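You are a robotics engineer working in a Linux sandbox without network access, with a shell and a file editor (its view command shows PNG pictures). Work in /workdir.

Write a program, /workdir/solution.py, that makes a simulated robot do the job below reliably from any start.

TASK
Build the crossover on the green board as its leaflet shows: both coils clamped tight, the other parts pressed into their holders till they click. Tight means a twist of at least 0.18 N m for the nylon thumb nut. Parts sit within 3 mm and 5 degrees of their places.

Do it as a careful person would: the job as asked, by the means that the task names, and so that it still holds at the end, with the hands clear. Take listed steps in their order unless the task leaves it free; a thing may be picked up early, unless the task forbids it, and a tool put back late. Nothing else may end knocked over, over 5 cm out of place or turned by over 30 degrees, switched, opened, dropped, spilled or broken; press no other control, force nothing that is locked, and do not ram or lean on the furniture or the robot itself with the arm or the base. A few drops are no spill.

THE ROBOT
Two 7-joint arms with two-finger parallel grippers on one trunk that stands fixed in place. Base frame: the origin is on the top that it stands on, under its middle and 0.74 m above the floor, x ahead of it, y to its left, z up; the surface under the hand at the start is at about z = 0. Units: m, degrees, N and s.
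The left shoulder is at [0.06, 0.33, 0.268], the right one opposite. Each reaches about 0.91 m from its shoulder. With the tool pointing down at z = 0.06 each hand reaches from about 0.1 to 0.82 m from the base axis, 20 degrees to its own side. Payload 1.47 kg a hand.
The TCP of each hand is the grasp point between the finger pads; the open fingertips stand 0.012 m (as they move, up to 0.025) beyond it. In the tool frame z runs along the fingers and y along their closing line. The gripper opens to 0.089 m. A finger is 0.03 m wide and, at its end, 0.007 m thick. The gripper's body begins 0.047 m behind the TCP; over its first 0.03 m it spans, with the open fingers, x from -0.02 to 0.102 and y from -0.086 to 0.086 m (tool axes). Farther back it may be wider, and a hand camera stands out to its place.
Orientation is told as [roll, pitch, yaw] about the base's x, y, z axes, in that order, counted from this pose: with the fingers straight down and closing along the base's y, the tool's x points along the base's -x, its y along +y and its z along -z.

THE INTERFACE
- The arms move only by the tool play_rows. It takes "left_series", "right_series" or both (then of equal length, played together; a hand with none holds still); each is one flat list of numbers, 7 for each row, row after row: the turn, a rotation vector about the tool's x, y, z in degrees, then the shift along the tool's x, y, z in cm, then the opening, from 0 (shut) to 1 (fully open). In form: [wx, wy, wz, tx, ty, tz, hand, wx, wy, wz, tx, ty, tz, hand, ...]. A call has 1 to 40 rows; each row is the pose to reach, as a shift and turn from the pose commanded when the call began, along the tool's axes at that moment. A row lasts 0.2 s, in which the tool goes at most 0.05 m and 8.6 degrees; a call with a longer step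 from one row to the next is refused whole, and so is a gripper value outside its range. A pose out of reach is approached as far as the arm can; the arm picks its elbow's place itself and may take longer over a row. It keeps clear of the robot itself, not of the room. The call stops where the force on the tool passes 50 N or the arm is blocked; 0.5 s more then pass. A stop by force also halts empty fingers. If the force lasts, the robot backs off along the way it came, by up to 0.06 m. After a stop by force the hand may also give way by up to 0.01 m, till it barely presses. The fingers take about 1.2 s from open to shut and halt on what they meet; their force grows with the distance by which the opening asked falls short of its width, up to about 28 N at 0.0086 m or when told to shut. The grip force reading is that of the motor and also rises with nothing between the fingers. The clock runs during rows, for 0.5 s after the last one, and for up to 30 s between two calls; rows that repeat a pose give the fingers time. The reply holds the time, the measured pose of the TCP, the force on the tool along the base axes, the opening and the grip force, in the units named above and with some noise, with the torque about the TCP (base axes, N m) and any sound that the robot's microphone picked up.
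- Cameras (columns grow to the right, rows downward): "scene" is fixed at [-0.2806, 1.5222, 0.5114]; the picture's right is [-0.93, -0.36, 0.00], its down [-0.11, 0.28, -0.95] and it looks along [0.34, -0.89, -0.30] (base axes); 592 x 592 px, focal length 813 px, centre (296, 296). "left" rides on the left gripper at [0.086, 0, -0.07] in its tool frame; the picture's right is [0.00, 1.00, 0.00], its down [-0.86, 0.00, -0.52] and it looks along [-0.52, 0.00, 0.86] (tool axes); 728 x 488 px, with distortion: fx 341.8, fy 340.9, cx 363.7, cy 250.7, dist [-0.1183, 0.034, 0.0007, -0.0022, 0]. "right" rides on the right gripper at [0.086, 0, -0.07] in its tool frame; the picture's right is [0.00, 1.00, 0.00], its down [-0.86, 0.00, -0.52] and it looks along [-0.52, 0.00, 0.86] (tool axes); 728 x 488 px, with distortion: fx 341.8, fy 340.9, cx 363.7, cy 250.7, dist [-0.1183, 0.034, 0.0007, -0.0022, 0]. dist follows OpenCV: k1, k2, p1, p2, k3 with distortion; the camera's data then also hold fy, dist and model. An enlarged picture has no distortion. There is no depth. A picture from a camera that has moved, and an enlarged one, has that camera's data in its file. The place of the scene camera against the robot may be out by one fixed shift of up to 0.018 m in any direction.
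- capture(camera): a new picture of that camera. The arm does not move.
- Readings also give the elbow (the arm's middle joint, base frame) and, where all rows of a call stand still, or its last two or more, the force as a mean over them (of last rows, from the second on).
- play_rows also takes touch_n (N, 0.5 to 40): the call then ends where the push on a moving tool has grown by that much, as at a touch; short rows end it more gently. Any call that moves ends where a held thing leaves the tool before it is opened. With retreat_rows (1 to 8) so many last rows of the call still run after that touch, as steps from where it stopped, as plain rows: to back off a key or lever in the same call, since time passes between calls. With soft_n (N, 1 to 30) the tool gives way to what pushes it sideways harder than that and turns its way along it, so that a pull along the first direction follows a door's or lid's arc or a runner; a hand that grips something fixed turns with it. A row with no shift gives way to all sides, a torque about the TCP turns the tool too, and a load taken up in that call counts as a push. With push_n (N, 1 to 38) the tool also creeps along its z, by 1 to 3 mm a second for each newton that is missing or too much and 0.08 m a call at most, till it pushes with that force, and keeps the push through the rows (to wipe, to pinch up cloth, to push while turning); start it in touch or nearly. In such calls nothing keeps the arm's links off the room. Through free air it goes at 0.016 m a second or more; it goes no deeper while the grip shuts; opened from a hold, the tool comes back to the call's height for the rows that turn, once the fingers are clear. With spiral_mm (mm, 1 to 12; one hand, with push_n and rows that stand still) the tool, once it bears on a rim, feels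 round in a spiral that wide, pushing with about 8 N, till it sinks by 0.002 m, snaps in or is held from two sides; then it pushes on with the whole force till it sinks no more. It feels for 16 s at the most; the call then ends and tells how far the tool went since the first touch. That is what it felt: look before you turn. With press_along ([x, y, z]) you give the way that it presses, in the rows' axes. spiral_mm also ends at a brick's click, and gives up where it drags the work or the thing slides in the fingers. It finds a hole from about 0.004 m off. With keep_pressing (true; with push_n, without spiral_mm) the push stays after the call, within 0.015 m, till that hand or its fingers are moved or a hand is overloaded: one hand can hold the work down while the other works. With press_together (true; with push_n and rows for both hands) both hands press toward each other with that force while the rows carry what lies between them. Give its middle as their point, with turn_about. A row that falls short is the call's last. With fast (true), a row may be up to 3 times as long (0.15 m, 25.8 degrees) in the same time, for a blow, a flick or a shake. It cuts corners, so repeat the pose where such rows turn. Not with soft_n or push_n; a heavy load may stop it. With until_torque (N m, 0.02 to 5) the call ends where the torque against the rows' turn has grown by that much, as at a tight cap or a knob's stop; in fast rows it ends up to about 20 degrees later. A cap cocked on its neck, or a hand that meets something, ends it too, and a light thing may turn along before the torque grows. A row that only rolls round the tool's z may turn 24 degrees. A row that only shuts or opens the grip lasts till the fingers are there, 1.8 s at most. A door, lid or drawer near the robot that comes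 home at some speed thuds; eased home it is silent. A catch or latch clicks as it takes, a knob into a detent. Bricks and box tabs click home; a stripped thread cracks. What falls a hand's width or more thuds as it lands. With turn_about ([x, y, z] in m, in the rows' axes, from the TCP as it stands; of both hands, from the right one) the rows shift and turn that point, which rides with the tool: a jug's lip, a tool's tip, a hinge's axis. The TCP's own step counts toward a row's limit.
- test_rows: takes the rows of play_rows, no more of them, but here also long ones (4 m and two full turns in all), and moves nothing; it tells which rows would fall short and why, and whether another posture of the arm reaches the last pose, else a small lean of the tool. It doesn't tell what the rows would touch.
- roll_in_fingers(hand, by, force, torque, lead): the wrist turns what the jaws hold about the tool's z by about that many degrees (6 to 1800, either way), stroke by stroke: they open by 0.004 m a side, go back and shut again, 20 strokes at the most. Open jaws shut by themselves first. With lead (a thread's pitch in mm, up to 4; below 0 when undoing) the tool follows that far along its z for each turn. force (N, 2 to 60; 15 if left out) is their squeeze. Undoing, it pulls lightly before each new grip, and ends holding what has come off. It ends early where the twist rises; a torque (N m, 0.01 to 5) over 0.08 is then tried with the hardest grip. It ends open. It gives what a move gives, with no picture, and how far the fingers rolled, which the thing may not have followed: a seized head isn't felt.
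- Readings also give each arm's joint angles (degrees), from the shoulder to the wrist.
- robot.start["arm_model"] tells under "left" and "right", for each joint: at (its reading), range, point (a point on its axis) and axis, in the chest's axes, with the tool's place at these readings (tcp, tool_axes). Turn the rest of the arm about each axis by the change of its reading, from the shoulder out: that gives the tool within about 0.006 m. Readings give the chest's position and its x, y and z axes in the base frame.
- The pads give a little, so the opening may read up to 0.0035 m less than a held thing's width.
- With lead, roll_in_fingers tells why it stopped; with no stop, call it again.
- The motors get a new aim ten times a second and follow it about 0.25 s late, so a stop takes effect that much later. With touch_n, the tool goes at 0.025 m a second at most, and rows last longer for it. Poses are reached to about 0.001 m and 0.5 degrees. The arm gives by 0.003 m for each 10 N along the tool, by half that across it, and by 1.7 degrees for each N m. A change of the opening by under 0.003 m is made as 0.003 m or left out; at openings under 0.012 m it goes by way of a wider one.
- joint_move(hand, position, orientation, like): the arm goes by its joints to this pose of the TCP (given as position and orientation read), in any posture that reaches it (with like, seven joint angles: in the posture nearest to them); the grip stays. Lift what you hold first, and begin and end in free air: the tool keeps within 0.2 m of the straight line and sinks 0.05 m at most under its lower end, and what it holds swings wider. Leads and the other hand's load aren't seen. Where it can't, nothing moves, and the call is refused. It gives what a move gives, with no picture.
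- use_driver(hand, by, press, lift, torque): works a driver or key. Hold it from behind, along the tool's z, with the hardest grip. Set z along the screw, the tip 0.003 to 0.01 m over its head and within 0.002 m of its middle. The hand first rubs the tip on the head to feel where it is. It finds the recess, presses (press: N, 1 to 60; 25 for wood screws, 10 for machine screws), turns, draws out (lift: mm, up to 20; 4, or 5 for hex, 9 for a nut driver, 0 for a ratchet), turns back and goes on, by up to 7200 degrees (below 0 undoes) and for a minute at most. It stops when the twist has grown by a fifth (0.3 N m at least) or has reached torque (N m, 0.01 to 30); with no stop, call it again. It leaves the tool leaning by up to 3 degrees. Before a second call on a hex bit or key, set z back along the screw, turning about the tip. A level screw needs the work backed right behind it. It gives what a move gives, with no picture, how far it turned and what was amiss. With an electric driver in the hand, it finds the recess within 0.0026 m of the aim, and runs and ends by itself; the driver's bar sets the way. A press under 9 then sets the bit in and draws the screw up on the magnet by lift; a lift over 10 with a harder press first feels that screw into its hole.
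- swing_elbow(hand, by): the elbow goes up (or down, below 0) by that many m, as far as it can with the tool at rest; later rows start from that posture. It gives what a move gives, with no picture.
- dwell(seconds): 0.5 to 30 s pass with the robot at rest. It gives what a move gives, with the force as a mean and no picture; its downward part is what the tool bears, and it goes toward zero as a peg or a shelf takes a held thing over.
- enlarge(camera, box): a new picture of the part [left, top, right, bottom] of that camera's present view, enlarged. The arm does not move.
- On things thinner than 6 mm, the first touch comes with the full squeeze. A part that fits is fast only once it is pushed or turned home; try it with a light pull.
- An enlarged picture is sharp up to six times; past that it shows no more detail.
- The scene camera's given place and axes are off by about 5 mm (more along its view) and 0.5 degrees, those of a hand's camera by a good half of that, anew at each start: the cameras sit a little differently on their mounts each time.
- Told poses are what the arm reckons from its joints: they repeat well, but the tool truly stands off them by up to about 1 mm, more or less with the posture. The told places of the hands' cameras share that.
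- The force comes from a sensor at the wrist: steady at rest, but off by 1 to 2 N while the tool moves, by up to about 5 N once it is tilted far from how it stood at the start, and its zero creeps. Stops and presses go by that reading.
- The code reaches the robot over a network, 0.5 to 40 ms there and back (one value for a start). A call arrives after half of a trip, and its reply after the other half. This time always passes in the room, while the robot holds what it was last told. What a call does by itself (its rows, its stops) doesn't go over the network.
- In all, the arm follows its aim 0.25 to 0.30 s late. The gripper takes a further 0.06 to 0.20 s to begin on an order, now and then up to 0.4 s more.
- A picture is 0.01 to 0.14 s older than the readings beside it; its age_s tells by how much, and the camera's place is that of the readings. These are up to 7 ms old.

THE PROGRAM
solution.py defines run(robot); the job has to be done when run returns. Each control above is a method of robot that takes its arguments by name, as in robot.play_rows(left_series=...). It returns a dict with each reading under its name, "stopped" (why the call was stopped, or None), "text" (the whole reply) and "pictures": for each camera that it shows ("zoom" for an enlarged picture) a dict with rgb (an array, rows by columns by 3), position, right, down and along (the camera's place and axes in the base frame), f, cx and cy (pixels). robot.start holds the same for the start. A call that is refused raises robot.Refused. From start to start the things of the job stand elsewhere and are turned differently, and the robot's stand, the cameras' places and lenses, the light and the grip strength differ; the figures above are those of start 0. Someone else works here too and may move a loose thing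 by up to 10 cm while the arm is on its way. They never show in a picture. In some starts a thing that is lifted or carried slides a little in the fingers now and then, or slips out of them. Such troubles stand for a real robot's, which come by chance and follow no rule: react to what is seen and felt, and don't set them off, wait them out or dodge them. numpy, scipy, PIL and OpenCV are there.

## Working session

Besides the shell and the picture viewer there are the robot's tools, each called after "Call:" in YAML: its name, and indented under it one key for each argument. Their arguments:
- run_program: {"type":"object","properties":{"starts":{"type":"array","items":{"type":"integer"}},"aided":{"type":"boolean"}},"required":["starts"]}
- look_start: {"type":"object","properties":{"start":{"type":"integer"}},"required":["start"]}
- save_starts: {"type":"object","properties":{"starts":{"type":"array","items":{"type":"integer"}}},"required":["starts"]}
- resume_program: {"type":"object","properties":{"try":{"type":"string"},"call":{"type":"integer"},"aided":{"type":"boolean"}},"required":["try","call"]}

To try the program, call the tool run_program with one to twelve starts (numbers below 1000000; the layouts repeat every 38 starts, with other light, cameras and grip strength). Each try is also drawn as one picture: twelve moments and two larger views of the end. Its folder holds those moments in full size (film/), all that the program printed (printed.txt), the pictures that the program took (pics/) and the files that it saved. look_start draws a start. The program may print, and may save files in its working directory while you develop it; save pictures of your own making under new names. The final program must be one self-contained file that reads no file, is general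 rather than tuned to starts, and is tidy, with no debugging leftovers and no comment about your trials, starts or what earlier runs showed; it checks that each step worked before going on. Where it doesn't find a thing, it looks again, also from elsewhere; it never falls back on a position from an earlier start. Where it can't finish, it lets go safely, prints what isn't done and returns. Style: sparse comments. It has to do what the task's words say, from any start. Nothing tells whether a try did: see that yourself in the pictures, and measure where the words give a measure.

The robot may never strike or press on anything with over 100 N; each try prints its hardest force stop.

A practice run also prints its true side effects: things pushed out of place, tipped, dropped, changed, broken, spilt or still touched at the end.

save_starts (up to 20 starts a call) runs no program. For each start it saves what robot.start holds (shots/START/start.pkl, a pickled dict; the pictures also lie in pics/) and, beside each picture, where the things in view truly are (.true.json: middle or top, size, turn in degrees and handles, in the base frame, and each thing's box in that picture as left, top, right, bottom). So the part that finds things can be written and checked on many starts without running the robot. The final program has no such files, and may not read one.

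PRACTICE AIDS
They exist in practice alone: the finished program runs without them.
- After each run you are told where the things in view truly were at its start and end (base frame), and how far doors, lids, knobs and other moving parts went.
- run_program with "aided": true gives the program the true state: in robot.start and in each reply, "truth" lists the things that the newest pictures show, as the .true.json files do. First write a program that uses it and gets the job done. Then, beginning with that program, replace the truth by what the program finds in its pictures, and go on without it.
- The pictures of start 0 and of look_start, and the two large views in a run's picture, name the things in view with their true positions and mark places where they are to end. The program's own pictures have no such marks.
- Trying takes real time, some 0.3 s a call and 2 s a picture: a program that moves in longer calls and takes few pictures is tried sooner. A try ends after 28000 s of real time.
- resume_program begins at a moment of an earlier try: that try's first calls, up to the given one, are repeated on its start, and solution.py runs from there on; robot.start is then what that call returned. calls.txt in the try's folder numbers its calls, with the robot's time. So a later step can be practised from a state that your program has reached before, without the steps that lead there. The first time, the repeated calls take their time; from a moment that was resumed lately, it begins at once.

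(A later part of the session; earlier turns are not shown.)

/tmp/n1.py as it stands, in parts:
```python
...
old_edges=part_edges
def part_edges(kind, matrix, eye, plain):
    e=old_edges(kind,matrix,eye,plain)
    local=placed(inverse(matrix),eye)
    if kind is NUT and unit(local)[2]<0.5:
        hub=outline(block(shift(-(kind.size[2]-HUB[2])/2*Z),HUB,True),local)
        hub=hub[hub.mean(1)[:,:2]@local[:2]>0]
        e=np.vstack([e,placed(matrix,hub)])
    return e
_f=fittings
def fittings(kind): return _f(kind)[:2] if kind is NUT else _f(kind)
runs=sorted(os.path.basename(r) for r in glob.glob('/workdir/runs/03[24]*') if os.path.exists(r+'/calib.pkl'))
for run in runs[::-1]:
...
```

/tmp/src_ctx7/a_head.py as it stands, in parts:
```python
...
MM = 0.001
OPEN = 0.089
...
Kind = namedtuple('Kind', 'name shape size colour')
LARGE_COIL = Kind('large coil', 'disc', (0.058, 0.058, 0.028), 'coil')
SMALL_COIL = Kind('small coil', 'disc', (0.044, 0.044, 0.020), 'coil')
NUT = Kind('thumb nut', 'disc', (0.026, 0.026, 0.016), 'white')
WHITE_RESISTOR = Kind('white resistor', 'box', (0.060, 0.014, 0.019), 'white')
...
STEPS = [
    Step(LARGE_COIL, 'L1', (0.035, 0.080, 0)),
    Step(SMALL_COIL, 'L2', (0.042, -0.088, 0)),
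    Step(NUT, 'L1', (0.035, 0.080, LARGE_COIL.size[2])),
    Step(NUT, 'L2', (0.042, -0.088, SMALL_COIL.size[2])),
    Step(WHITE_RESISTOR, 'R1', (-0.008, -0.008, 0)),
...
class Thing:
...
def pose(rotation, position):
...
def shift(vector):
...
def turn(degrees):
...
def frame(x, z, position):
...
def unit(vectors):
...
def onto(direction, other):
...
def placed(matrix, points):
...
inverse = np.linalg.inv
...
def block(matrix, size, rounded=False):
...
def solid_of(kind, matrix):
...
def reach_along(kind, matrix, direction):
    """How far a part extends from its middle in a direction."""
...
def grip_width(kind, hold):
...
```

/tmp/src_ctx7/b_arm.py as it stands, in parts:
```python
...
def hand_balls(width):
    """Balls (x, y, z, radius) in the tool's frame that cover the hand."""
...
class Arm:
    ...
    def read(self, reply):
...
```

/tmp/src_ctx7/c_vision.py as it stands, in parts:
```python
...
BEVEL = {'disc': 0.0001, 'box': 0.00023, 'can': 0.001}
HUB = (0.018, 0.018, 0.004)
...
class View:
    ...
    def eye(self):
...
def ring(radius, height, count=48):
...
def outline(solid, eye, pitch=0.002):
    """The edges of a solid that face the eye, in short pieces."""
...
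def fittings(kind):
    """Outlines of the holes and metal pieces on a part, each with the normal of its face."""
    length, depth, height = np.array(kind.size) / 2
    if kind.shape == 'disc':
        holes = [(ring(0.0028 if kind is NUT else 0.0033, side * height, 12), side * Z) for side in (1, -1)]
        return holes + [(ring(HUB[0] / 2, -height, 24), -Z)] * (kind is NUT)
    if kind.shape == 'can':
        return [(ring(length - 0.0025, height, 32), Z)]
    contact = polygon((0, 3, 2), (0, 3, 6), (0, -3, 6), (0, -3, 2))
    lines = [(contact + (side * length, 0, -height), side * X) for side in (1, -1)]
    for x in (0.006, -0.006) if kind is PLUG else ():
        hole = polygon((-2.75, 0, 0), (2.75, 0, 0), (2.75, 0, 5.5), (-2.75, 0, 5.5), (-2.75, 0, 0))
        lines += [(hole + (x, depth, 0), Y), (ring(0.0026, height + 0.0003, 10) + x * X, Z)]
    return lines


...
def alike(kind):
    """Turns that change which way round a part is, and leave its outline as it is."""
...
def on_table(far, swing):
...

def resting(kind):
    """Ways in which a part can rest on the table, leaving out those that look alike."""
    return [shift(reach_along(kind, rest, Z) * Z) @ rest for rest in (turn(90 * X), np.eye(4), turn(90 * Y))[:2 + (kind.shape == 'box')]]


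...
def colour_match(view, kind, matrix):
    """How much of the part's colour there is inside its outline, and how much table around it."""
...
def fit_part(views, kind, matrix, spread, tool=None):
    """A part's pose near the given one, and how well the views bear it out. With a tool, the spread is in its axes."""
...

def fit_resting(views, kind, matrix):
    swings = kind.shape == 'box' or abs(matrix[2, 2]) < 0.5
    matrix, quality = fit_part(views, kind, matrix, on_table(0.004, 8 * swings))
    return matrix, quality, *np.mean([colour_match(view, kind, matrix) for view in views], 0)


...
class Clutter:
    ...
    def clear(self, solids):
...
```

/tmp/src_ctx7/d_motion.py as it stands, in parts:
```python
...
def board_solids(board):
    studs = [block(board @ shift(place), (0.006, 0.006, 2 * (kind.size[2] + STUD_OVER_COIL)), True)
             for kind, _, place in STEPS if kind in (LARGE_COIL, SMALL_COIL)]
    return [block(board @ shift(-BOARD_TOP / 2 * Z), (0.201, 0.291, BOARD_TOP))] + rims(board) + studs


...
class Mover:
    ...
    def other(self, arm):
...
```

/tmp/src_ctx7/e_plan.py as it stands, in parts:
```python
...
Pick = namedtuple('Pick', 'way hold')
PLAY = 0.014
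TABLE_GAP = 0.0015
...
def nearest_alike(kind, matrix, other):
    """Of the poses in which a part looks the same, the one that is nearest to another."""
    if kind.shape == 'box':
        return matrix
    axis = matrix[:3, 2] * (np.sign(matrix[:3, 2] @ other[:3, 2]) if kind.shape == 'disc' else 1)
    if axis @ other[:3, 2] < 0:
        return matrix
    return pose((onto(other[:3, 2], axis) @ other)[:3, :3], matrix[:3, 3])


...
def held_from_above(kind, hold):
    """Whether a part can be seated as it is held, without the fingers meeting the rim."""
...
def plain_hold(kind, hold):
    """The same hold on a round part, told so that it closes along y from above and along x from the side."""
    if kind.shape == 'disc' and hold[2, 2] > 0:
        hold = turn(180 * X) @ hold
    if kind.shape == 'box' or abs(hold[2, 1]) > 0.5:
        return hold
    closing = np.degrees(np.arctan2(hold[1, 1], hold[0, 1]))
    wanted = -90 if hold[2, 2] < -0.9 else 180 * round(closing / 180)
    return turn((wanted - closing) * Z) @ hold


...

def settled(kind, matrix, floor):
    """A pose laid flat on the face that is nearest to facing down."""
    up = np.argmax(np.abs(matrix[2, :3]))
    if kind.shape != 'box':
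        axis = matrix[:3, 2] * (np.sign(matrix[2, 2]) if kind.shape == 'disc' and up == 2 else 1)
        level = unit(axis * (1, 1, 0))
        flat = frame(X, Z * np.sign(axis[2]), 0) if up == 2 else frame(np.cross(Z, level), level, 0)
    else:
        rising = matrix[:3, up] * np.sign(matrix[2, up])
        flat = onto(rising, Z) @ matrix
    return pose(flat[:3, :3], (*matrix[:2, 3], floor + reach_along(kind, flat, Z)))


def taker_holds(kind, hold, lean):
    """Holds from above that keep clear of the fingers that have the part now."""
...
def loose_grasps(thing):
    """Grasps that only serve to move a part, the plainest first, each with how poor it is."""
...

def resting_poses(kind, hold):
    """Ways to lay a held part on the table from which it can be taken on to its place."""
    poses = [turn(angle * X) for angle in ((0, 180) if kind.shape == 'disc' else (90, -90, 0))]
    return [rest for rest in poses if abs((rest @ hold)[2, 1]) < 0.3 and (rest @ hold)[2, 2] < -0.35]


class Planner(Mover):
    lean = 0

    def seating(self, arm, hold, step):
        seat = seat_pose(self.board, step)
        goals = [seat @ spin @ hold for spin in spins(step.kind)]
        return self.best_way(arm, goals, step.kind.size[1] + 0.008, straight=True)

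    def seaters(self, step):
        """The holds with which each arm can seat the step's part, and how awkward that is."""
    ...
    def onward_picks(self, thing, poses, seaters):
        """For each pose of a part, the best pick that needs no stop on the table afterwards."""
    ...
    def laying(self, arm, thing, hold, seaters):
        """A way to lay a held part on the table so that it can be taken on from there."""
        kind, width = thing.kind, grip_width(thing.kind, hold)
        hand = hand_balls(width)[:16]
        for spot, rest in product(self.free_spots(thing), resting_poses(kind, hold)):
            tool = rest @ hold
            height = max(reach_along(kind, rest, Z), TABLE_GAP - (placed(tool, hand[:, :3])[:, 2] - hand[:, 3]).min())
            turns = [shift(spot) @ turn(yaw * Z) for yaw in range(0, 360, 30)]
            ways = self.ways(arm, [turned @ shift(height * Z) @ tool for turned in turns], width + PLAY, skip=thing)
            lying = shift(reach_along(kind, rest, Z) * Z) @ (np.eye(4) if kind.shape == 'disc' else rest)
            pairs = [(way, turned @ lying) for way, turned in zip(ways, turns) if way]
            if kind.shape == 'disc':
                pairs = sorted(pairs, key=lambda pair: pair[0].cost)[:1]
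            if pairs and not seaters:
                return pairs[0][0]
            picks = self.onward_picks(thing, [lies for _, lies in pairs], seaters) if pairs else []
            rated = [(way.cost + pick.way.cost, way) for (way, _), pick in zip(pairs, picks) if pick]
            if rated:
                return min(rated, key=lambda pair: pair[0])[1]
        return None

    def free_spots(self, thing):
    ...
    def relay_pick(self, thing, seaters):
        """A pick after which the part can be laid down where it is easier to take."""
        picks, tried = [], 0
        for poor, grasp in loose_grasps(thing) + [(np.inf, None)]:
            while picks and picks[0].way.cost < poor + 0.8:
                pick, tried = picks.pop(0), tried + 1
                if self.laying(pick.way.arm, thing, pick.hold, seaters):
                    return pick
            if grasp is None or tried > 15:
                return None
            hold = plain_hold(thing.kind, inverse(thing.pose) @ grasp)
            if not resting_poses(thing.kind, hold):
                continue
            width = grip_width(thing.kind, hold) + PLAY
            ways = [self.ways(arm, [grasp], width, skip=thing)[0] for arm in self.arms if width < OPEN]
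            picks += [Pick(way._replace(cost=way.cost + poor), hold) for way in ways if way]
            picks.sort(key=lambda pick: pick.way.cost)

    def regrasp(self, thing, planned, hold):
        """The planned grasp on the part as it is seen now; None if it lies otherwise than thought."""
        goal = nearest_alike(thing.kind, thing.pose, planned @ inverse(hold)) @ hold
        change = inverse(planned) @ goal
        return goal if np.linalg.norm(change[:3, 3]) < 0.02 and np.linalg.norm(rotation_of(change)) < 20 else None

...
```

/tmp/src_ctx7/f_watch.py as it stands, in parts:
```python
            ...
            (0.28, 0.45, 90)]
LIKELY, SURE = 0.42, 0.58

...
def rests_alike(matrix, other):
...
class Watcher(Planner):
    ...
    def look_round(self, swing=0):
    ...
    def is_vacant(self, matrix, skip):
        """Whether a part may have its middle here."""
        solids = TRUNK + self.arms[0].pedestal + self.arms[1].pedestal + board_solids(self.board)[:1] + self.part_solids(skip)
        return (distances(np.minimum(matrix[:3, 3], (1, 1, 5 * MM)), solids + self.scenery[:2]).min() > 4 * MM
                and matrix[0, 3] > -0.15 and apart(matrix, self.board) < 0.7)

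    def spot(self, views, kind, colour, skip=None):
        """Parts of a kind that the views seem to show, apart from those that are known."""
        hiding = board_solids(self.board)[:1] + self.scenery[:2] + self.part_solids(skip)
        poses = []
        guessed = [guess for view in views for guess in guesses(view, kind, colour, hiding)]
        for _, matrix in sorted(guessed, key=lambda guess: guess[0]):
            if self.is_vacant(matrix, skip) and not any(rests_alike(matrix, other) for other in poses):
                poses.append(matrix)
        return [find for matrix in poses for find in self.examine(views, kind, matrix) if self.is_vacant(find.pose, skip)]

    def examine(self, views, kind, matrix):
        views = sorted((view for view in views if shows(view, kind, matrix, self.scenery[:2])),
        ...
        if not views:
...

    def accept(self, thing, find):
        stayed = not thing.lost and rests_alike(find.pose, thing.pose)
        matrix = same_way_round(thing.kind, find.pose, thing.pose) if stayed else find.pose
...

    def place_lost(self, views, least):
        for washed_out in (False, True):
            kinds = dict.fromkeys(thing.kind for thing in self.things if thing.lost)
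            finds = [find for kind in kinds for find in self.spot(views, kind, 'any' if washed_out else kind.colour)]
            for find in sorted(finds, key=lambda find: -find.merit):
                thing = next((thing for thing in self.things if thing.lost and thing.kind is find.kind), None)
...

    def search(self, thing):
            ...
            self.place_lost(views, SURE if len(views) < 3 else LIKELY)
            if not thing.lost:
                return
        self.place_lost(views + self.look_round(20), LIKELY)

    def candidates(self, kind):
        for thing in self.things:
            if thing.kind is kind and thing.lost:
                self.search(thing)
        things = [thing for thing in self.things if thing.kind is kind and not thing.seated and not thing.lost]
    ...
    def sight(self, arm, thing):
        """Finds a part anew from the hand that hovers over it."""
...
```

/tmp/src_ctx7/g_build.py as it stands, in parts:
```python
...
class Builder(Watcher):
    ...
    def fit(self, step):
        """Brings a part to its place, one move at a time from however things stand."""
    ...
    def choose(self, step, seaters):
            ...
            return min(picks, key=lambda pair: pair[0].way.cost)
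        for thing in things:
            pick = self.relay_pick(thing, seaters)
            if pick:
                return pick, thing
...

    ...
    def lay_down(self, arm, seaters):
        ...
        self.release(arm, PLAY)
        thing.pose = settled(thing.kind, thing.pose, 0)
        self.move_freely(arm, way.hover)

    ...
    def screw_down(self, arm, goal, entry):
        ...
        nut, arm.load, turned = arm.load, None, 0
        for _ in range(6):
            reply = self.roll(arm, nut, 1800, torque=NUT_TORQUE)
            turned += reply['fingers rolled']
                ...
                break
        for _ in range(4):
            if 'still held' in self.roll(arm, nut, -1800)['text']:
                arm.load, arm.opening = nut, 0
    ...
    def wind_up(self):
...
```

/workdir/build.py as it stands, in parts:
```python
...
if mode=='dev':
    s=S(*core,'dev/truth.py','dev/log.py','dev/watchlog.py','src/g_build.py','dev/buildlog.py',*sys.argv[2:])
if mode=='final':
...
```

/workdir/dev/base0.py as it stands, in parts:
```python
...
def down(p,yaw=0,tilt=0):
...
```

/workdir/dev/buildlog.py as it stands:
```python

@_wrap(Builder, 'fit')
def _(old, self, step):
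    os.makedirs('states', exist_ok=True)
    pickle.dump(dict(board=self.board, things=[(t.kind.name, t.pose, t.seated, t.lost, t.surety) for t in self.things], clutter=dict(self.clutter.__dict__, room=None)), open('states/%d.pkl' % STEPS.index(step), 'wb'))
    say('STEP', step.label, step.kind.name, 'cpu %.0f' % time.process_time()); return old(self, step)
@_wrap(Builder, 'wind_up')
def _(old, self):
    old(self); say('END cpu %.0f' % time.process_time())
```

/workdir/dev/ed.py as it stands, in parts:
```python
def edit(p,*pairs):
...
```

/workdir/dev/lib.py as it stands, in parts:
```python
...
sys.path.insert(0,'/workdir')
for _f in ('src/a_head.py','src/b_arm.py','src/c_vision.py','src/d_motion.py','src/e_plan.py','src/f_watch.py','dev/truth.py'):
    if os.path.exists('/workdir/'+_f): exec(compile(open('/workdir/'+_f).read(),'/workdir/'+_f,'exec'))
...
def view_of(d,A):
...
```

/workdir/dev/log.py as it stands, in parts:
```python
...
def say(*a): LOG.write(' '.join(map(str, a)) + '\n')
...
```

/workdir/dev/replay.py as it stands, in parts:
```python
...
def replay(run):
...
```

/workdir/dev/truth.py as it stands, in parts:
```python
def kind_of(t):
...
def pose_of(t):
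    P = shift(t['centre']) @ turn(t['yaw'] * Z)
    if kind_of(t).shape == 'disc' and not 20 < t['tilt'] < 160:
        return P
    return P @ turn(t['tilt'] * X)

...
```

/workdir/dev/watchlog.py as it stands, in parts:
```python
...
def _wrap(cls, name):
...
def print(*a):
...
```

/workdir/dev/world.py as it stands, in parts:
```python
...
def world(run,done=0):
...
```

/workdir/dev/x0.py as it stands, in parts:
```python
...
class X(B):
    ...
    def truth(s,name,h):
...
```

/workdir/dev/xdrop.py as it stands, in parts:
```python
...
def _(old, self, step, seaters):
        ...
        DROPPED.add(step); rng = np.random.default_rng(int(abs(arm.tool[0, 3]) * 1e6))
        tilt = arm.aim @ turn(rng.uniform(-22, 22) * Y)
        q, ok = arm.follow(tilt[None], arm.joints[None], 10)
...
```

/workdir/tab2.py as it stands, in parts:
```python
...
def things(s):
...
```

View /workdir/view/a.jpg

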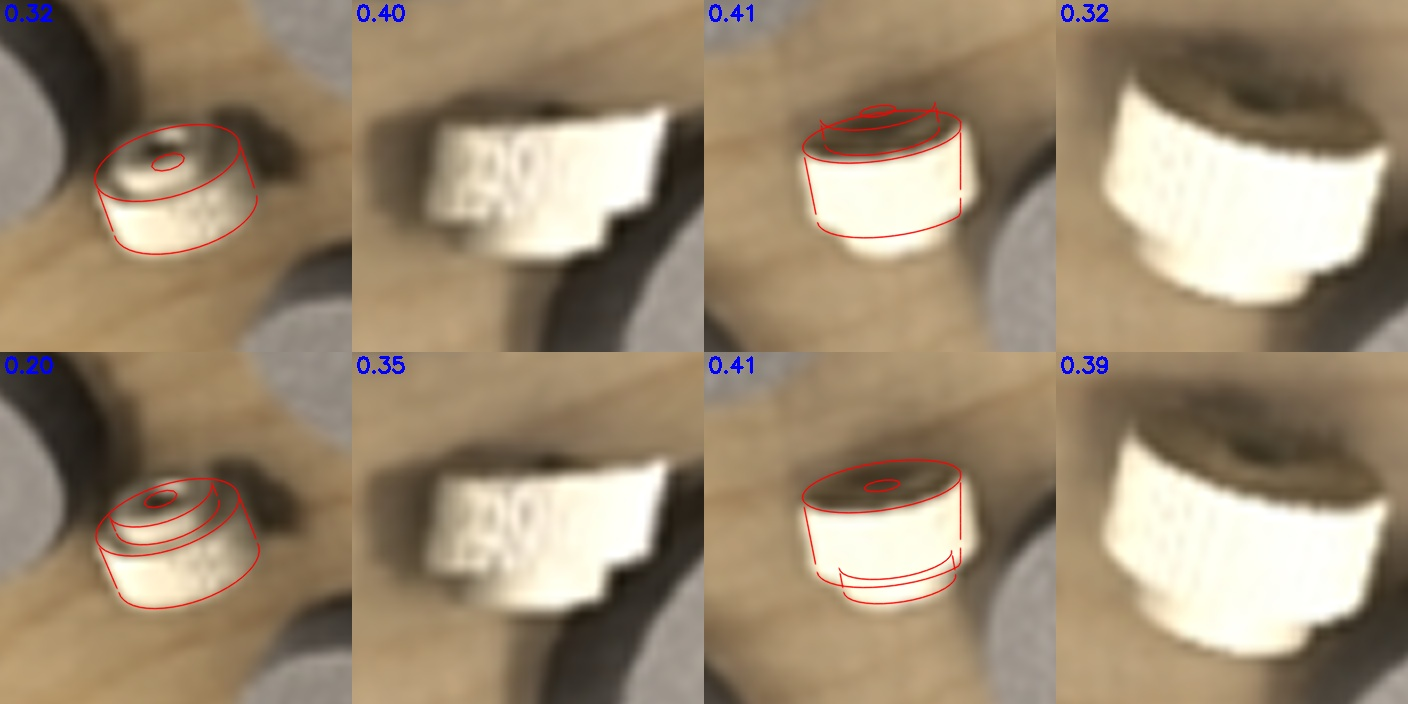

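```bash
cd /workdir && python3 - <<'E'
from dev.ed import edit
edit('src/c_vision.py',
("""        holes = [(ring(0.0028 if kind is NUT else 0.0033, side * height, 12), side * Z) for side in (1, -1)]
        return holes + [(ring(HUB[0] / 2, -height, 24), -Z)] * (kind is NUT)
""","""        return [(ring(0.0028 if kind is NUT else 0.0033, side * height, 12), side * Z) for side in (1, -1)]
"""),
("""def part_edges(kind, matrix, eye, plain):
    \"\"\"The edges of a part that face the eye; when plain, without the marks that tell which way round it is.\"\"\"
    local, size = placed(inverse(matrix), eye), np.array(kind.size)
    if kind is NUT:
        edges = outline(block(shift(HUB[2] / 2 * Z), size - (0.001, 0.001, HUB[2]), True), local)
    else:
        edges = outline(block(np.eye(4), size - 2 * BEVEL[kind.shape] * (Z if kind.shape == 'can' else 1), kind.shape != 'box'), local)
    if kind.shape == 'can':
        near = (np.abs(edges[..., 2] * np.sign(local[2]) - size[2] / 2 + BEVEL['can']) < 1e-6).all(1) & (abs(local[2]) > size[2] / 2)
        edges[near] *= 1 + 2 * BEVEL['can'] * np.array((-1, -1, 1)) / size
""","""def nut_edges(eye):
    \"\"\"The knurled head, and the near side of the hub as far as the head leaves it in sight.\"\"\"
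    head_size = np.subtract(NUT.size, (MM, MM, HUB[2]))
    head = outline(block(shift(HUB[2] / 2 * Z), head_size, True), eye)
    hub = outline(block(shift(-head_size[2] / 2 * Z), HUB, True), eye)
    middles = hub.mean(1)
    open_to_view = (middles[:, 2] + head_size[2] / 2 - HUB[2] / 2) / HUB[2] < -2 * unit(eye)[2]
    return np.vstack([head, hub[open_to_view & (middles[:, :2] @ eye[:2] > 0)]])


def can_edges(size, eye):
    \"\"\"A can's edges; its near end shows the inner edge of the bevel.\"\"\"
    bevel = BEVEL['can']
    edges = outline(block(np.eye(4), size - 2 * bevel * Z, True), eye)
    near = (np.abs(edges[..., 2] * np.sign(eye[2]) - size[2] / 2 + bevel) < 1e-6).all(1) & (abs(eye[2]) > size[2] / 2)
    edges[near] *= 1 + 2 * bevel * np.array((-1, -1, 1)) / size
    return edges


def part_edges(kind, matrix, eye, plain):
    \"\"\"The edges of a part that face the eye; when plain, without the marks that tell which way round it is.\"\"\"
    local, size = placed(inverse(matrix), eye), np.array(kind.size)
    if kind is NUT:
        edges = nut_edges(local)
    elif kind.shape == 'can':
        edges = can_edges(size, local)
    else:
        edges = outline(block(np.eye(4), size - 2 * BEVEL[kind.shape], kind.shape == 'disc'), local)
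"""),
("""def fit_resting(views, kind, matrix):
    swings = kind.shape == 'box' or abs(matrix[2, 2]) < 0.5
    matrix, quality = fit_part(views, kind, matrix, on_table(0.004, 8 * swings))
""","""def fit_resting(views, kind, matrix, leaning=False):
    swings = kind.shape == 'box' or abs(matrix[2, 2]) < 0.5
    spread = np.add(on_table(0.004, 8 * swings), leaning * np.array((0, 0, 0.004, 10, 10, 0)))
    fits = [fit_part(views, kind, matrix @ flip, spread) for flip in alike(kind)[:1 + (kind is NUT)]]
    # A nut that lies hub up has all the edges of one that lies hub down, and more.
    matrix, quality = max(fits, key=lambda fit: fit[1] * (1 + 0.3 * hub_up(kind, fit[0])))
"""),
("""def resting(kind):""","""def hub_up(kind, matrix):
    return kind is NUT and matrix[2, 2] < -0.5


def resting(kind):"""))
edit('src/f_watch.py',
("def spot(self, views, kind, colour, skip=None):","def spot(self, views, kind, colour, skip=None, leaning=False):"),
("""        return [find for matrix in poses for find in self.examine(views, kind, matrix) if self.is_vacant(find.pose, skip)]
""","""        finds = [find for matrix in poses for find in self.examine(views, kind, matrix, leaning)]
        return [find for find in finds if self.is_vacant(find.pose, skip)]
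"""),
("def examine(self, views, kind, matrix):","def examine(self, views, kind, matrix, leaning=False):"),
("fit_resting(views, kind, matrix)","fit_resting(views, kind, matrix, leaning)"),
("stayed = not thing.lost and rests_alike(find.pose, thing.pose)","stayed = not thing.lost and rests_alike(find.pose, thing.pose) and thing.kind.shape != 'disc'"),
)
E
cat >> dev/world.py <<'E'
def state(run,n):
    """the world at the start of step n, with the calibrated arms"""
    w=world(run); d=ld(f'/workdir/runs/{run}/states/{n}.pkl'); w.board=d['board']; w.clutter.__dict__.update(d['clutter'])
    w.things=[Thing(KINDS[k],p,s,l,su) for k,p,s,l,su in d['things']]
    for a,c in zip(w.arms,ld(f'/workdir/runs/{run}/calib.pkl')): a.mount,a.table_chroma=c['mount'],c['table_chroma']
    return w
def views_of(w,run,a,b):
    vs=[view_of(ld(glob.glob(f'/workdir/runs/{run}/data/{n:03d}_*')[0]),w.arms) for n in range(a,b+1)]
    for x in w.arms: x.joints=x.rest
    return vs
E
cat > /tmp/n2.py <<'E'
exec(open('/workdir/dev/world.py').read())
run='034_start134'; w=state(run,1); t=w.things[1]; t.lost=True
V=views_of(w,run,26,29)
for k in (1,2,3,4):
  for lean in (False,True):
    for col in ('coil','any'):
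        for f in w.spot(V[:k],SMALL_COIL,col,None,lean): print(k,lean,col,'%.2f'%f.merit,f.pose[:3,3]*1000,'tilt %.0f'%np.degrees(np.arccos(f.pose[2,2])), 'col',[np.round(colour_match(v,SMALL_COIL,f.pose),2) for v in f.views])
E
python3 /tmp/n2.py; sed -i '2,/^def fittings/d' /tmp/n1.py; head -5 /tmp/n1.py
```

```text
1 False coil 0.37 [425.21   47.155  10.   ] tilt 0 col [array([0.88, 1.  ])]
1 False coil 0.17 [438.916  44.997  22.   ] tilt 90 col [array([0.69, 0.81])]
1 False any 0.37 [425.211  47.159  10.   ] tilt 0 col [array([0.88, 1.  ])]
1 False any 0.16 [438.681  44.807  22.   ] tilt 90 col [array([0.69, 0.81])]
1 True coil 0.50 [424.436  46.86   14.458] tilt 8 col [array([0.88, 1.  ])]
1 True coil 0.29 [427.308  47.303  21.403] tilt 58 col [array([0.88, 0.94])]
1 True any 0.50 [424.423  46.822  14.519] tilt 8 col [array([0.88, 1.  ])]
1 True any 0.24 [434.128  42.608  24.882] tilt 52 col [array([0.64, 0.88])]
2 False coil 0.33 [425.583  48.978  10.   ] tilt 0 col [array([0.88, 1.  ]), array([0.98, 1.  ])]
2 False coil 0.14 [439.262  44.782  22.   ] tilt 90 col [array([0.59, 0.75]), array([0.58, 0.75])]
2 False any 0.33 [425.578  48.955  10.   ] tilt 0 col [array([0.88, 1.  ]), array([0.98, 1.  ])]
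2 False any 0.14 [439.278  44.889  22.   ] tilt 90 col [array([0.59, 0.75]), array([0.58, 0.75])]
2 True coil 0.62 [423.994  47.094  16.48 ] tilt 14 col [array([0.88, 1.  ]), array([1., 1.])]
2 True coil 0.23 [424.219  47.438  17.925] tilt 67 col [array([0.88, 0.88]), array([1., 1.])]
2 True any 0.62 [424.013  47.105  16.48 ] tilt 14 col [array([0.88, 1.  ]), array([1., 1.])]
2 True any 0.30 [427.124  47.348  21.098] tilt 55 col [array([0.88, 0.94]), array([0.94, 1.  ])]
3 False coil 0.29 [425.686  46.303  10.   ] tilt 0 col [array([0.89, 1.  ]), array([0.88, 1.  ]), array([0.97, 1.  ])]
3 False coil 0.32 [ 465.715 -390.281   10.   ] tilt 0 col [array([1., 1.])]
3 False coil 0.14 [440.05   45.457  22.   ] tilt 90 col [array([0.52, 0.75]), array([0.64, 0.81]), array([0.56, 0.75])]
3 False coil 0.18 [ 459.962 -366.275   22.   ] tilt 90 col [array([0.97, 1.  ])]
3 False any 0.29 [425.685  46.291  10.   ] tilt 0 col [array([0.89, 1.  ]), array([0.88, 1.  ]), array([0.97, 1.  ])]
3 False any 0.12 [440.469  45.259  22.   ] tilt 90 col [array([0.47, 0.75]), array([0.62, 0.81]), array([0.44, 0.69])]
3 True coil 0.63 [423.826  47.035  16.657] tilt 15 col [array([0.88, 1.  ]), array([0.88, 1.  ]), array([1., 1.])]
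3 True coil 0.44 [ 469.343 -392.951   10.767] tilt 7 col [array([1., 1.])]
3 True coil 0.21 [422.947  47.143  18.797] tilt 58 col [array([0.94, 1.  ]), array([1., 1.]), array([1., 1.])]
3 True coil 0.20 [ 465.339 -370.875   19.185] tilt 111 col [array([0.94, 1.  ])]
3 True any 0.63 [423.829  47.043  16.637] tilt 15 col [array([0.88, 1.  ]), array([0.88, 1.  ]), array([1., 1.])]
3 True any 0.26 [426.802  47.39   20.929] tilt 54 col [array([0.94, 1.  ]), array([0.88, 0.94]), array([0.94, 1.  ])]
4 False coil 0.32 [425.6    46.793  10.   ] tilt 0 col [array([0.92, 1.  ]), array([0.86, 1.  ]), array([1., 1.]), array([0.98, 1.  ])]
4 False coil 0.32 [ 465.715 -390.281   10.   ] tilt 0 col [array([1., 1.])]
4 False coil 0.15 [419.106  46.881  22.   ] tilt 90 col [array([0.75, 0.81]), array([0.75, 0.81]), array([0.88, 0.88]), array([0.81, 0.81])]
4 False coil 0.18 [ 459.962 -366.275   22.   ] tilt 90 col [array([0.97, 1.  ])]
4 False any 0.32 [425.639  46.513  10.   ] tilt 0 col [array([0.91, 1.  ]), array([0.97, 1.  ]), array([0.86, 1.  ]), array([1., 1.])]
4 False any 0.15 [419.108  46.881  22.   ] tilt 90 col [array([0.75, 0.81]), array([0.75, 0.81]), array([0.88, 0.88]), array([0.81, 0.81])]
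4 True coil 0.65 [423.778  47.163  16.651] tilt 15 col [array([0.88, 1.  ]), array([0.88, 1.  ]), array([1., 1.]), array([1., 1.])]
4 True coil 0.44 [ 469.343 -392.951   10.767] tilt 7 col [array([1., 1.])]
4 True coil 0.18 [420.732  47.224  18.05 ] tilt 74 col [array([0.81, 0.88]), array([0.88, 1.  ]), array([0.81, 0.81]), array([0.88, 0.88])]
4 True coil 0.20 [ 465.339 -370.875   19.185] tilt 111 col [array([0.94, 1.  ])]
4 True any 0.65 [423.787  47.185  16.635] tilt 15 col [array([0.86, 1.  ]), array([0.97, 1.  ]), array([0.88, 1.  ]), array([1., 1.])]
4 True any 0.20 [422.681  47.643  14.927] tilt 70 col [array([0.81, 0.88]), array([0.88, 0.88]), array([0.81, 0.81]), array([0.88, 0.88])]
exec(open('/workdir/dev/replay.py').read().split("if __name__")[0])
runs=sorted(os.path.basename(r) for r in glob.glob('/workdir/runs/03[24]*') if os.path.exists(r+'/calib.pkl'))
for run in runs[::-1]:
    A=arms_of(run); out=[]
    for f in tagged(run,'sight','search'):
```

```bash
cd /workdir && python3 - <<'E'
from dev.ed import edit
edit('src/a_head.py',
("""NUT = Kind('thumb nut'""","""COILS = LARGE_COIL, SMALL_COIL
NUT = Kind('thumb nut'"""))
edit('src/d_motion.py',("if kind in (LARGE_COIL, SMALL_COIL)]","if kind in COILS]"))
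edit('src/e_plan.py',
("(np.sign(matrix[:3, 2] @ other[:3, 2]) if kind.shape == 'disc' else 1)","(np.sign(matrix[:3, 2] @ other[:3, 2]) if kind in COILS else 1)"),
("    if kind.shape == 'disc' and hold[2, 2] > 0:","    if kind in COILS and hold[2, 2] > 0:"),
("""def settled(kind, matrix, floor):
    \"\"\"A pose laid flat on the face that is nearest to facing down.\"\"\"
    up = np.argmax(np.abs(matrix[2, :3]))
    if kind.shape != 'box':
        axis = matrix[:3, 2] * (np.sign(matrix[2, 2]) if kind.shape == 'disc' and up == 2 else 1)
        level = unit(axis * (1, 1, 0))
        flat = frame(X, Z * np.sign(axis[2]), 0) if up == 2 else frame(np.cross(Z, level), level, 0)
    else:
        rising = matrix[:3, up] * np.sign(matrix[2, up])
        flat = onto(rising, Z) @ matrix
    return pose(flat[:3, :3], (*matrix[:2, 3], floor + reach_along(kind, flat, Z)))
""","""def settled(kind, matrix):
    \"\"\"A pose laid flat on the table, on the face that is nearest to facing down.\"\"\"
    up = np.argmax(np.abs(matrix[2, :3]))
    if kind.shape == 'box':
        flat = onto(matrix[:3, up] * np.sign(matrix[2, up]), Z) @ matrix
    elif up == 2:
        flat = frame(X, Z if kind in COILS else Z * np.sign(matrix[2, 2]), 0)
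    else:
        level = unit(matrix[:3, 2] * (1, 1, 0))
        flat = frame(np.cross(Z, level), level, 0)
    return pose(flat[:3, :3], (*matrix[:2, 3], reach_along(kind, flat, Z)))
"""),
("""    \"\"\"Ways to lay a held part on the table from which it can be taken on to its place.\"\"\"
    poses = [turn(angle * X) for angle in ((0, 180) if kind.shape == 'disc' else (90, -90, 0))]
    return [rest for rest in poses if abs((rest @ hold)[2, 1]) < 0.3 and (rest @ hold)[2, 2] < -0.35]
""","""    \"\"\"Ways to lay a held part on the table, the more useful first.\"\"\"
    poses = [turn(angle * X) for angle in ((0, 180, 90, -90) if kind.shape == 'disc' else (90, -90, 0, 180))]
    tools = [(rest, (rest @ hold)[2]) for rest in poses]
    return [rest for rest, rise in tools if rise[0] > -0.6 and abs(rise[1]) < 0.3 and rise[2] < -0.35]
"""))
E
grep -n "def laying" -A22 src/e_plan.py | head -5; grep -h "roll_" runs/03[0-3]_*/log.txt runs/029_*/log.txt 2>/dev/null | sed 's/.*fingers rolled: //' | sed 's/strokes: [0-9]*//' | awk '{r=int($1/100)*100; $1=""; print r, $0}' | sort | uniq -c | sort -k2 -n
```

```text
174:    def laying(self, arm, thing, hold, seaters):
175-        """A way to lay a held part on the table so that it can be taken on from there."""
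176-        kind, width = thing.kind, grip_width(thing.kind, hold)
177-        hand = hand_balls(width)[:16]
178-        for spot, rest in product(self.free_spots(thing), resting_poses(kind, hold)):
     16 0  | | stopped: the twist at the wrist rose to the torque asked for
     16 100  | | stopped: the twist at the wrist rose to the torque asked for
     17 200  | | stopped: the twist at the wrist rose to the torque asked for
     15 300  | | stopped: the twist at the wrist rose to the torque asked for
      5 800  |
     76 900  |
     19 1000  |
     16 1100  |
     12 1200  |
```

```bash
cd /workdir && python3 - <<'E'
from dev.ed import edit
edit('src/e_plan.py',
("""def resting_poses(kind, hold):
    \"\"\"Ways to lay a held part on the table, the more useful first.\"\"\"
    poses = [turn(angle * X) for angle in ((0, 180, 90, -90) if kind.shape == 'disc' else (90, -90, 0, 180))]
    tools = [(rest, (rest @ hold)[2]) for rest in poses]
    return [rest for rest, rise in tools if rise[0] > -0.6 and abs(rise[1]) < 0.3 and rise[2] < -0.35]
""","""def resting_poses(thing, hold, onward):
    \"\"\"Ways to lay a held part on the table; when onward, only those that bring it nearer to its place.\"\"\"
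    kind, poses = thing.kind, []
    flat_only = kind.shape == 'disc' and not hub_up(kind, thing.pose)
    for rest in (turn(angle * X) for angle in ((0, 180, 90, -90) if flat_only else (90, -90, 0, 180))):
        camera_side, closing, pointing, _ = (rest @ hold)[2]
        useful = settled(kind, rest)[2, 2] > (0.5 if flat_only else -0.5)
        if camera_side > -0.6 and abs(closing) < 0.3 and pointing < -0.35 and (useful or not onward):
            poses.append(rest)
    return poses
"""),
("""        \"\"\"A way to lay a held part on the table so that it can be taken on from there.\"\"\"""",
 """        \"\"\"A way to lay a held part on the table; given seaters, so that it can be taken on from there.\"\"\""""),
("product(self.free_spots(thing), resting_poses(kind, hold)):","product(self.free_spots(thing), resting_poses(thing, hold, seaters)):"),
("""            lying = shift(reach_along(kind, rest, Z) * Z) @ (np.eye(4) if kind.shape == 'disc' else rest)
            pairs = [(way, turned @ lying) for way, turned in zip(ways, turns) if way]
""","""            pairs = [(way, turned @ settled(kind, rest)) for way, turned in zip(ways, turns) if way]
"""),
("            if pairs and not seaters:","            if pairs and (not seaters or hub_up(kind, thing.pose)):"),
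("            if not resting_poses(thing.kind, hold):","            if not resting_poses(thing, hold, seaters):"),
)
edit('src/g_build.py',
("""        for thing in things:
            pick = self.relay_pick(thing, seaters)
""","""        for onward, thing in product((seaters, None), things):
            pick = self.relay_pick(thing, onward)
"""),
("settled(thing.kind, thing.pose, 0)","settled(thing.kind, thing.pose)"),
("""        for _ in range(6):
            reply = self.roll""","""        for _ in range(4):
            reply = self.roll"""))
edit('src/f_watch.py',
("    def place_lost(self, views, least):","    def place_lost(self, views, least, leaning=False):"),
("""            finds = [find for kind in kinds for find in self.spot(views, kind, 'any' if washed_out else kind.colour)]
""","""            colours = {kind: 'any' if washed_out else kind.colour for kind in kinds}
            finds = [find for kind in kinds for find in self.spot(views, kind, colours[kind], leaning=leaning)]
"""),
("""            if not thing.lost:
                return
        self.place_lost(views + self.look_round(20), LIKELY)
""","""            if not thing.lost:
                return
        self.place_lost(views, SURE_LEANING, leaning=True)
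        if thing.lost:
            views += self.look_round(20)
            self.place_lost(views, LIKELY)
            self.place_lost(views, SURE_LEANING, leaning=True)
"""),
("LIKELY, SURE = 0.42, 0.58","LIKELY, SURE_LEANING, SURE = 0.42, 0.52, 0.58"),
("matrix[0, 3] > -0.15","matrix[0, 3] > -0.07"))
E
cat > /tmp/n3.py <<'E'
exec(open('/workdir/dev/world.py').read())
exec(open('/workdir/src/g_build.py').read())
def plan(w,thing,step,depth=4):
    w.__class__=Builder; w.barred=[]
    for o in w.things:
        if o is not thing and o.kind is thing.kind and not o.seated: o.seated=True
    for i in range(depth):
        t0=time.process_time(); seaters=w.seaters(step)
        w.search=lambda t:None
        try: (way,hold),_=w.choose(step,seaters)
        except Trouble as e: print('  ',e); return
        tilt=lambda T:np.degrees(np.arcsin(T[2,0]))
        print('   pick',way.arm.name,'tilt %.0f'%tilt(way.goal),'cost %.1f'%way.cost,'cpu %.1f'%(time.process_time()-t0),end=' ')
        if held_from_above(thing.kind,hold) and w.seating(way.arm,hold,step): print('-> seat'); return
        if taker_holds(thing.kind,hold,0): print('-> handover'); return
        way.arm.load,way.arm.hold=thing,hold
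        lay=w.laying(way.arm,thing,hold,seaters) or w.laying(way.arm,thing,hold,None); way.arm.load=None
        P=lay.goal@inverse(hold); thing.pose=settled(thing.kind,P)
        print('-> lay at',P[:3,3]*1000,'drop %.1f'%(1000*(P[2,3]-thing.pose[2,3])),'tilt %.0f'%tilt(lay.goal),'rise %.2f'%P[2,2],'hold',hold[:3,3]*1000)
if __name__=='__main__':
    w=state('034_start129',3); t=[t for t in w.things if t.kind is NUT and not t.seated][0]; t.lost=False
    for fl in (90,-90):
        t.pose=shift((.41,-.504,.013))@turn(-104*Z)@turn(fl*X); w.clutter.clear([solid_of(NUT,t.pose)]); print('side',fl); plan(w,t,STEPS[3])
    for run,p in (('034_start130',(.331,.214)),('034_start143',(.502,.156)),('034_start137',(.108,-.538))):
        n=3 if '137' in run else 2
        w=state(run,n); t=min([t for t in w.things if t.kind is NUT and not t.seated],key=lambda t:np.linalg.norm(t.pose[:2,3]-p)); t.pose=shift((*p,.008))@turn(180*X); print(run); plan(w,t,STEPS[n])
    w=state('034_start134',1); t=w.things[1]; V=views_of(w,'034_start134',26,29); t.lost=True; w.place_lost(V,.52,True); print('lean',t.lost,t.pose[:3,3]); plan(w,t,STEPS[1])
    for k in (0,1):
        w=state('034_start134',k); t=w.things[k]; t.pose=settled(t.kind,t.pose@turn(90*X)); print('coil on side'); plan(w,t,STEPS[k])
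E
python3 /tmp/n3.py
```

```text
side 90
   pick right tilt 0 cost 1.0 cpu 1.6 -> lay at [320. 190.  13.] drop 0.0 tilt 0 rise 0.00 hold [-4.    13.998  0.   ]
   pick right tilt -28 cost 2.7 cpu 0.9 -> lay at [320.    190.     23.916] drop 15.9 tilt 60 rise 1.00 hold [-0.739 17.797  4.191]
   pick left tilt 0 cost 0.7 cpu 0.3 -> seat
side -90
   pick right tilt 0 cost 1.0 cpu 1.4 -> lay at [320. 190.  13.] drop 0.0 tilt -0 rise 0.00 hold [ -4.    -13.998   0.   ]
   pick left tilt -28 cost 3.2 cpu 1.9 -> lay at [320.    190.     33.088] drop 25.1 tilt 62 rise 1.00 hold [ 0.    17.894 -7.693]
   pick left tilt 0 cost 0.7 cpu 0.4 -> seat
034_start130
   pick left tilt -28 cost 1.9 cpu 1.0 -> lay at [ 350.    -210.      21.088] drop 8.1 tilt 62 rise 0.00 hold [  0.     -4.307 -22.894]
   pick left tilt -28 cost 1.6 cpu 0.7 -> lay at [ 350.    -210.      21.088] drop 13.1 tilt 62 rise 1.00 hold [ 0.    17.894  4.307]
   pick right tilt 0 cost 0.7 cpu 0.4 -> seat
034_start143
   pick right tilt -28 cost 1.8 cpu 1.0 -> lay at [350.    210.     21.088] drop 8.1 tilt 62 rise 0.00 hold [  0.     -4.307 -22.894]
   pick right tilt -28 cost 1.6 cpu 0.7 -> lay at [350.    210.     21.088] drop 13.1 tilt 62 rise 1.00 hold [ 0.    17.894  4.307]
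   pick left tilt 0 cost 0.6 cpu 0.4 -> seat
034_start137
   pick right tilt -28 cost 1.7 cpu 1.2 -> lay at [120.     30.     21.088] drop 8.1 tilt 62 rise 0.00 hold [  0.      4.307 -22.894]
   pick right tilt -15 cost 1.0 cpu 1.4 -> lay at [120.  30.  13.] drop -0.0 tilt -15 rise 0.00 hold [ 0.    16.835 -2.063]
   pick right tilt -15 cost 1.0 cpu 1.5 -> lay at [120.  30.  13.] drop -0.0 tilt -15 rise 0.00 hold [ 0.    16.835 -2.063]
   pick right tilt -15 cost 1.0 cpu 1.5 -> lay at [120.  30.  13.] drop 0.0 tilt -15 rise 0.00 hold [-0.    16.835 -2.063]
lean False [0.424 0.047 0.017]
   pick left tilt 0 cost 0.5 cpu 1.1 -> lay at [ 300.   -190.     17.02] drop 7.0 tilt -15 rise 1.00 hold [2.537 0.354 9.509]
   pick right tilt 0 cost 0.6 cpu 0.5 -> seat
coil on side
   pick left tilt -28 cost 1.9 cpu 0.8 -> lay at [ 280.    -200.      21.088] drop 7.1 tilt 62 rise 1.00 hold [0.    1.442 2.533]
   pick right tilt 0 cost 0.6 cpu 0.4 -> seat
coil on side
   pick left tilt 0 cost 0.6 cpu 2.0 -> lay at [ 300. -190.   22.] drop 0.0 tilt -0 rise 0.00 hold [-0.     3.317  0.   ]
   pick left tilt -28 cost 1.5 cpu 0.8 -> lay at [ 300.    -190.      21.088] drop 11.1 tilt 62 rise 1.00 hold [-0.    -7.572  3.604]
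   pick right tilt 0 cost 0.6 cpu 0.6 -> seat
```

```bash
cd /workdir && python3 - <<'E'
from dev.ed import edit
s=open('src/e_plan.py').read()
a=s.index("    def laying(self"); b=s.index("    def regrasp(self")
new='''    def laying(self, arm, thing, hold, seaters):
        """A way to lay a held part on the table; given seaters, so that it can be taken on from there."""
        kind, width = thing.kind, grip_width(thing.kind, hold)
        for spot, rest in product(self.free_spots(thing), resting_poses(thing, hold, seaters)):
            tool = shift((reach_along(kind, rest, Z) + fall(kind, rest, hold)) * Z) @ rest @ hold
            turns = [shift(spot) @ turn(yaw * Z) for yaw in range(0, 360, 30)]
            ways = self.ways(arm, [turned @ tool for turned in turns], width + PLAY, skip=thing)
            pairs = [(way, turned @ settled(kind, rest)) for way, turned in zip(ways, turns) if way]
            if kind.shape == 'disc':
                pairs = sorted(pairs, key=lambda pair: pair[0].cost)[:1]
            if not pairs:
                continue
            if not seaters or hub_up(kind, thing.pose) and self.relay_pick(Thing(kind, pairs[0][1]), seaters):
                return pairs[0][0]
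            picks = self.onward_picks(thing, [lies for _, lies in pairs], seaters)
            rated = [(way.cost + pick.way.cost, way) for (way, _), pick in zip(pairs, picks) if pick]
            if rated:
                return min(rated, key=lambda pair: pair[0])[1]
        return None

    def free_spots(self, thing):
        spots = self.clutter.cells[self.clutter.bare][::3]
        spots = spots[(spots[:, 0] > 0.11) & (np.linalg.norm(spots - self.board[:3, 3], axis=1) < 0.42)]
        room = self.room(spots, thing) - np.linalg.norm(thing.kind.size) / 2
        off_ring = [np.abs(np.linalg.norm(spots - arm.base, axis=1) - 0.45) - 0.17 for arm in self.arms]
        merit = np.minimum(room, 0.05) - 0.3 * np.maximum(off_ring, 0).sum(0)
        chosen = [thing.pose[:3, 3]]
        for i in np.argsort(-merit):
            if room[i] > 0.015 and all(np.linalg.norm(spots[i] - spot) > 0.07 for spot in chosen):
                chosen.append(spots[i])
        return chosen[1:9] + [spot for spot in spots[room > 0.015] if np.linalg.norm(spot - chosen[0]) < 0.07][:1]

    def relay_pick(self, thing, seaters):
        """A pick after which the part can be laid down where it is easier to take."""
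        picks, tried = [], 0
        for poor, grasp in loose_grasps(thing) + [(np.inf, None)]:
            while picks and picks[0].way.cost < poor + 0.8:
                pick, tried = picks.pop(0), tried + 1
                if self.laying(pick.way.arm, thing, pick.hold, seaters):
                    return pick
                if tried > 15:
                    return None
            if grasp is None:
                return None
            hold = plain_hold(thing.kind, inverse(thing.pose) @ grasp)
            rests, width = resting_poses(thing, hold, seaters), grip_width(thing.kind, hold) + PLAY
            if rests and width < OPEN:
                poor += 60 * fall(thing.kind, rests[0], hold)
                ways = [self.ways(arm, [grasp], width, skip=thing)[0] for arm in self.arms]
                picks += [Pick(way._replace(cost=way.cost + poor), hold) for way in ways if way]
                picks.sort(key=lambda pick: pick.way.cost)

'''
s=s[:a]+new+s[b:]
s=s.replace('''class Planner(Mover):''','''def fall(kind, rest, hold):
    """How far a part stays over the table when it is set down, because the fingers reach below it."""
    hand = hand_balls(grip_width(kind, hold))[:16]
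    lowest = (placed(rest @ hold, hand[:, :3])[:, 2] - hand[:, 3]).min()
    return max(TABLE_GAP - lowest - reach_along(kind, rest, Z), 0)


class Planner(Mover):''')
open('src/e_plan.py','w').write(s)
E
python3 /tmp/n3.py
```

```text
side 90
   pick right tilt 0 cost 1.0 cpu 1.9 -> lay at [320. 190.  13.] drop 0.0 tilt 0 rise 0.00 hold [-4.    13.998  0.   ]
   pick right tilt -28 cost 3.6 cpu 1.5 -> lay at [410.    180.     23.916] drop 15.9 tilt 60 rise 1.00 hold [-0.739 17.797  4.191]
   pick left tilt 0 cost 0.7 cpu 0.4 -> seat
side -90
   pick right tilt 0 cost 1.0 cpu 1.8 -> lay at [320. 190.  13.] drop 0.0 tilt -0 rise 0.00 hold [ -4.    -13.998   0.   ]
   pick left tilt -28 cost 4.7 cpu 3.3 -> lay at [410.    180.     33.088] drop 25.1 tilt 62 rise 1.00 hold [ 0.    17.894 -7.693]
   pick left tilt 0 cost 0.7 cpu 0.4 -> seat
034_start130
   pick left tilt -28 cost 1.8 cpu 3.7 -> lay at [ 350.    -210.      21.088] drop 8.1 tilt 62 rise -0.00 hold [ -0.      4.307 -22.894]
   pick left tilt -28 cost 2.4 cpu 1.0 -> lay at [320.    240.     21.088] drop 13.1 tilt 62 rise 1.00 hold [-0.    17.894  4.307]
   pick left tilt 0 cost 0.6 cpu 0.4 -> seat
034_start143
   pick right tilt -28 cost 2.2 cpu 2.2 -> lay at [350.    210.     21.088] drop 8.1 tilt 62 rise 0.00 hold [ -0.     -4.307 -22.894]
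   pick right tilt -28 cost 2.4 cpu 1.1 -> lay at [420.    190.     21.088] drop 13.1 tilt 62 rise 1.00 hold [ 0.    17.894  4.307]
   pick left tilt 0 cost 0.6 cpu 0.6 -> seat
034_start137
   pick right tilt -28 cost 1.9 cpu 4.0 -> lay at [320.    200.     21.088] drop 8.1 tilt 62 rise -0.00 hold [ -0.      4.307 -22.894]
   pick left tilt -28 cost 2.5 cpu 1.1 -> lay at [120.     30.     21.088] drop 13.1 tilt 62 rise 1.00 hold [ 0.    17.894  4.307]
   pick right tilt 0 cost 1.1 cpu 0.2 -> seat
lean False [0.424 0.047 0.017]
   pick left tilt 0 cost 1.0 cpu 1.8 -> lay at [ 300.   -190.     17.02] drop 7.0 tilt -15 rise 1.00 hold [2.537 0.354 9.509]
   pick right tilt 0 cost 0.6 cpu 0.4 -> seat
coil on side
   pick left tilt -28 cost 2.4 cpu 1.1 -> lay at [ 280.    -200.      21.088] drop 7.1 tilt 62 rise 1.00 hold [0.    1.442 2.533]
   pick right tilt 0 cost 0.6 cpu 0.5 -> seat
coil on side
   pick left tilt 0 cost 0.6 cpu 3.2 -> lay at [ 300. -190.   22.] drop 0.0 tilt -0 rise 0.00 hold [-0.     3.317  0.   ]
   pick left tilt -28 cost 2.2 cpu 0.9 -> lay at [120.     50.     21.088] drop 11.1 tilt 62 rise 1.00 hold [-0.    -7.572  3.604]
   pick right tilt 0 cost 0.7 cpu 0.4 -> seat
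```

```bash
cd /workdir && python3 - <<'E'
from dev.ed import edit
edit('src/e_plan.py',("        return chosen[1:9] + [spot for spot in spots[room > 0.015] if np.linalg.norm(spot - chosen[0]) < 0.07][:1]\n","        return chosen[1:9]\n"))
edit('dev/xdrop.py',("rng.uniform(-22, 22)","rng.uniform(-1, 1) * (22 if step.kind is NUT else 10)"))
open('dev/xdrop.py','a').write('''@_wrap(Builder, 'fit')
def _(old, self, step):
    try: old(self, step)
    except Stuck as why:
        if step is STEPS[-1]: raise
        say('GAVE UP', step.label, why); self.wind_up()
        for t in self.things:
            if t.kind is step.kind and t.lost: t.kind = t.kind._replace(colour='white', size=(.2, .1, .1))
''')
edit('dev/truth.py',("""    if kind_of(t).shape == 'disc' and not 20 < t['tilt'] < 160:
        return P
""","""    if kind_of(t).colour == 'coil' and not 20 < t['tilt'] < 160:
        return P
"""))
E
python3 /tmp/n1.py 2>&1 | head -0; cat > /tmp/n4.py <<'E'
exec(open('/workdir/dev/replay.py').read().split("if __name__")[0])
for run in sys.argv[1:]:
    w=replay(run); print(run,[('LOST' if t.lost else '%.0f'%t.pose[2,2]) for t in w.things if t.kind is NUT], sum(t.lost for t in w.things),flush=True)
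E
python3 /tmp/n4.py 033_start95 033_start96 033_start98 033_start102 033_start114 033_start117 > /tmp/o1 & python3 /tmp/n4.py 033_start123 033_start125 032_start82 032_start83 032_start84 032_start86 > /tmp/o2; wait; cat /tmp/o1 /tmp/o2; python3 build.py dev dev/xdrop.py && python3 dev/undefined.py
```

```text
033_start95 ['1', '1'] 0
033_start96 ['1', '1'] 0
033_start98 ['1', '1'] 0
033_start102 ['1', '1'] 0
033_start114 ['1', '1'] 0
033_start117 ['1', '1'] 0
033_start123 ['1', '1'] 0
033_start125 ['1', '1'] 0
032_start82 ['1', '1'] 0
032_start83 ['1', '1'] 0
032_start84 ['1', '1'] 0
032_start86 ['1', '1'] 0
undefined [] []
unused ['leaflet_of']
```

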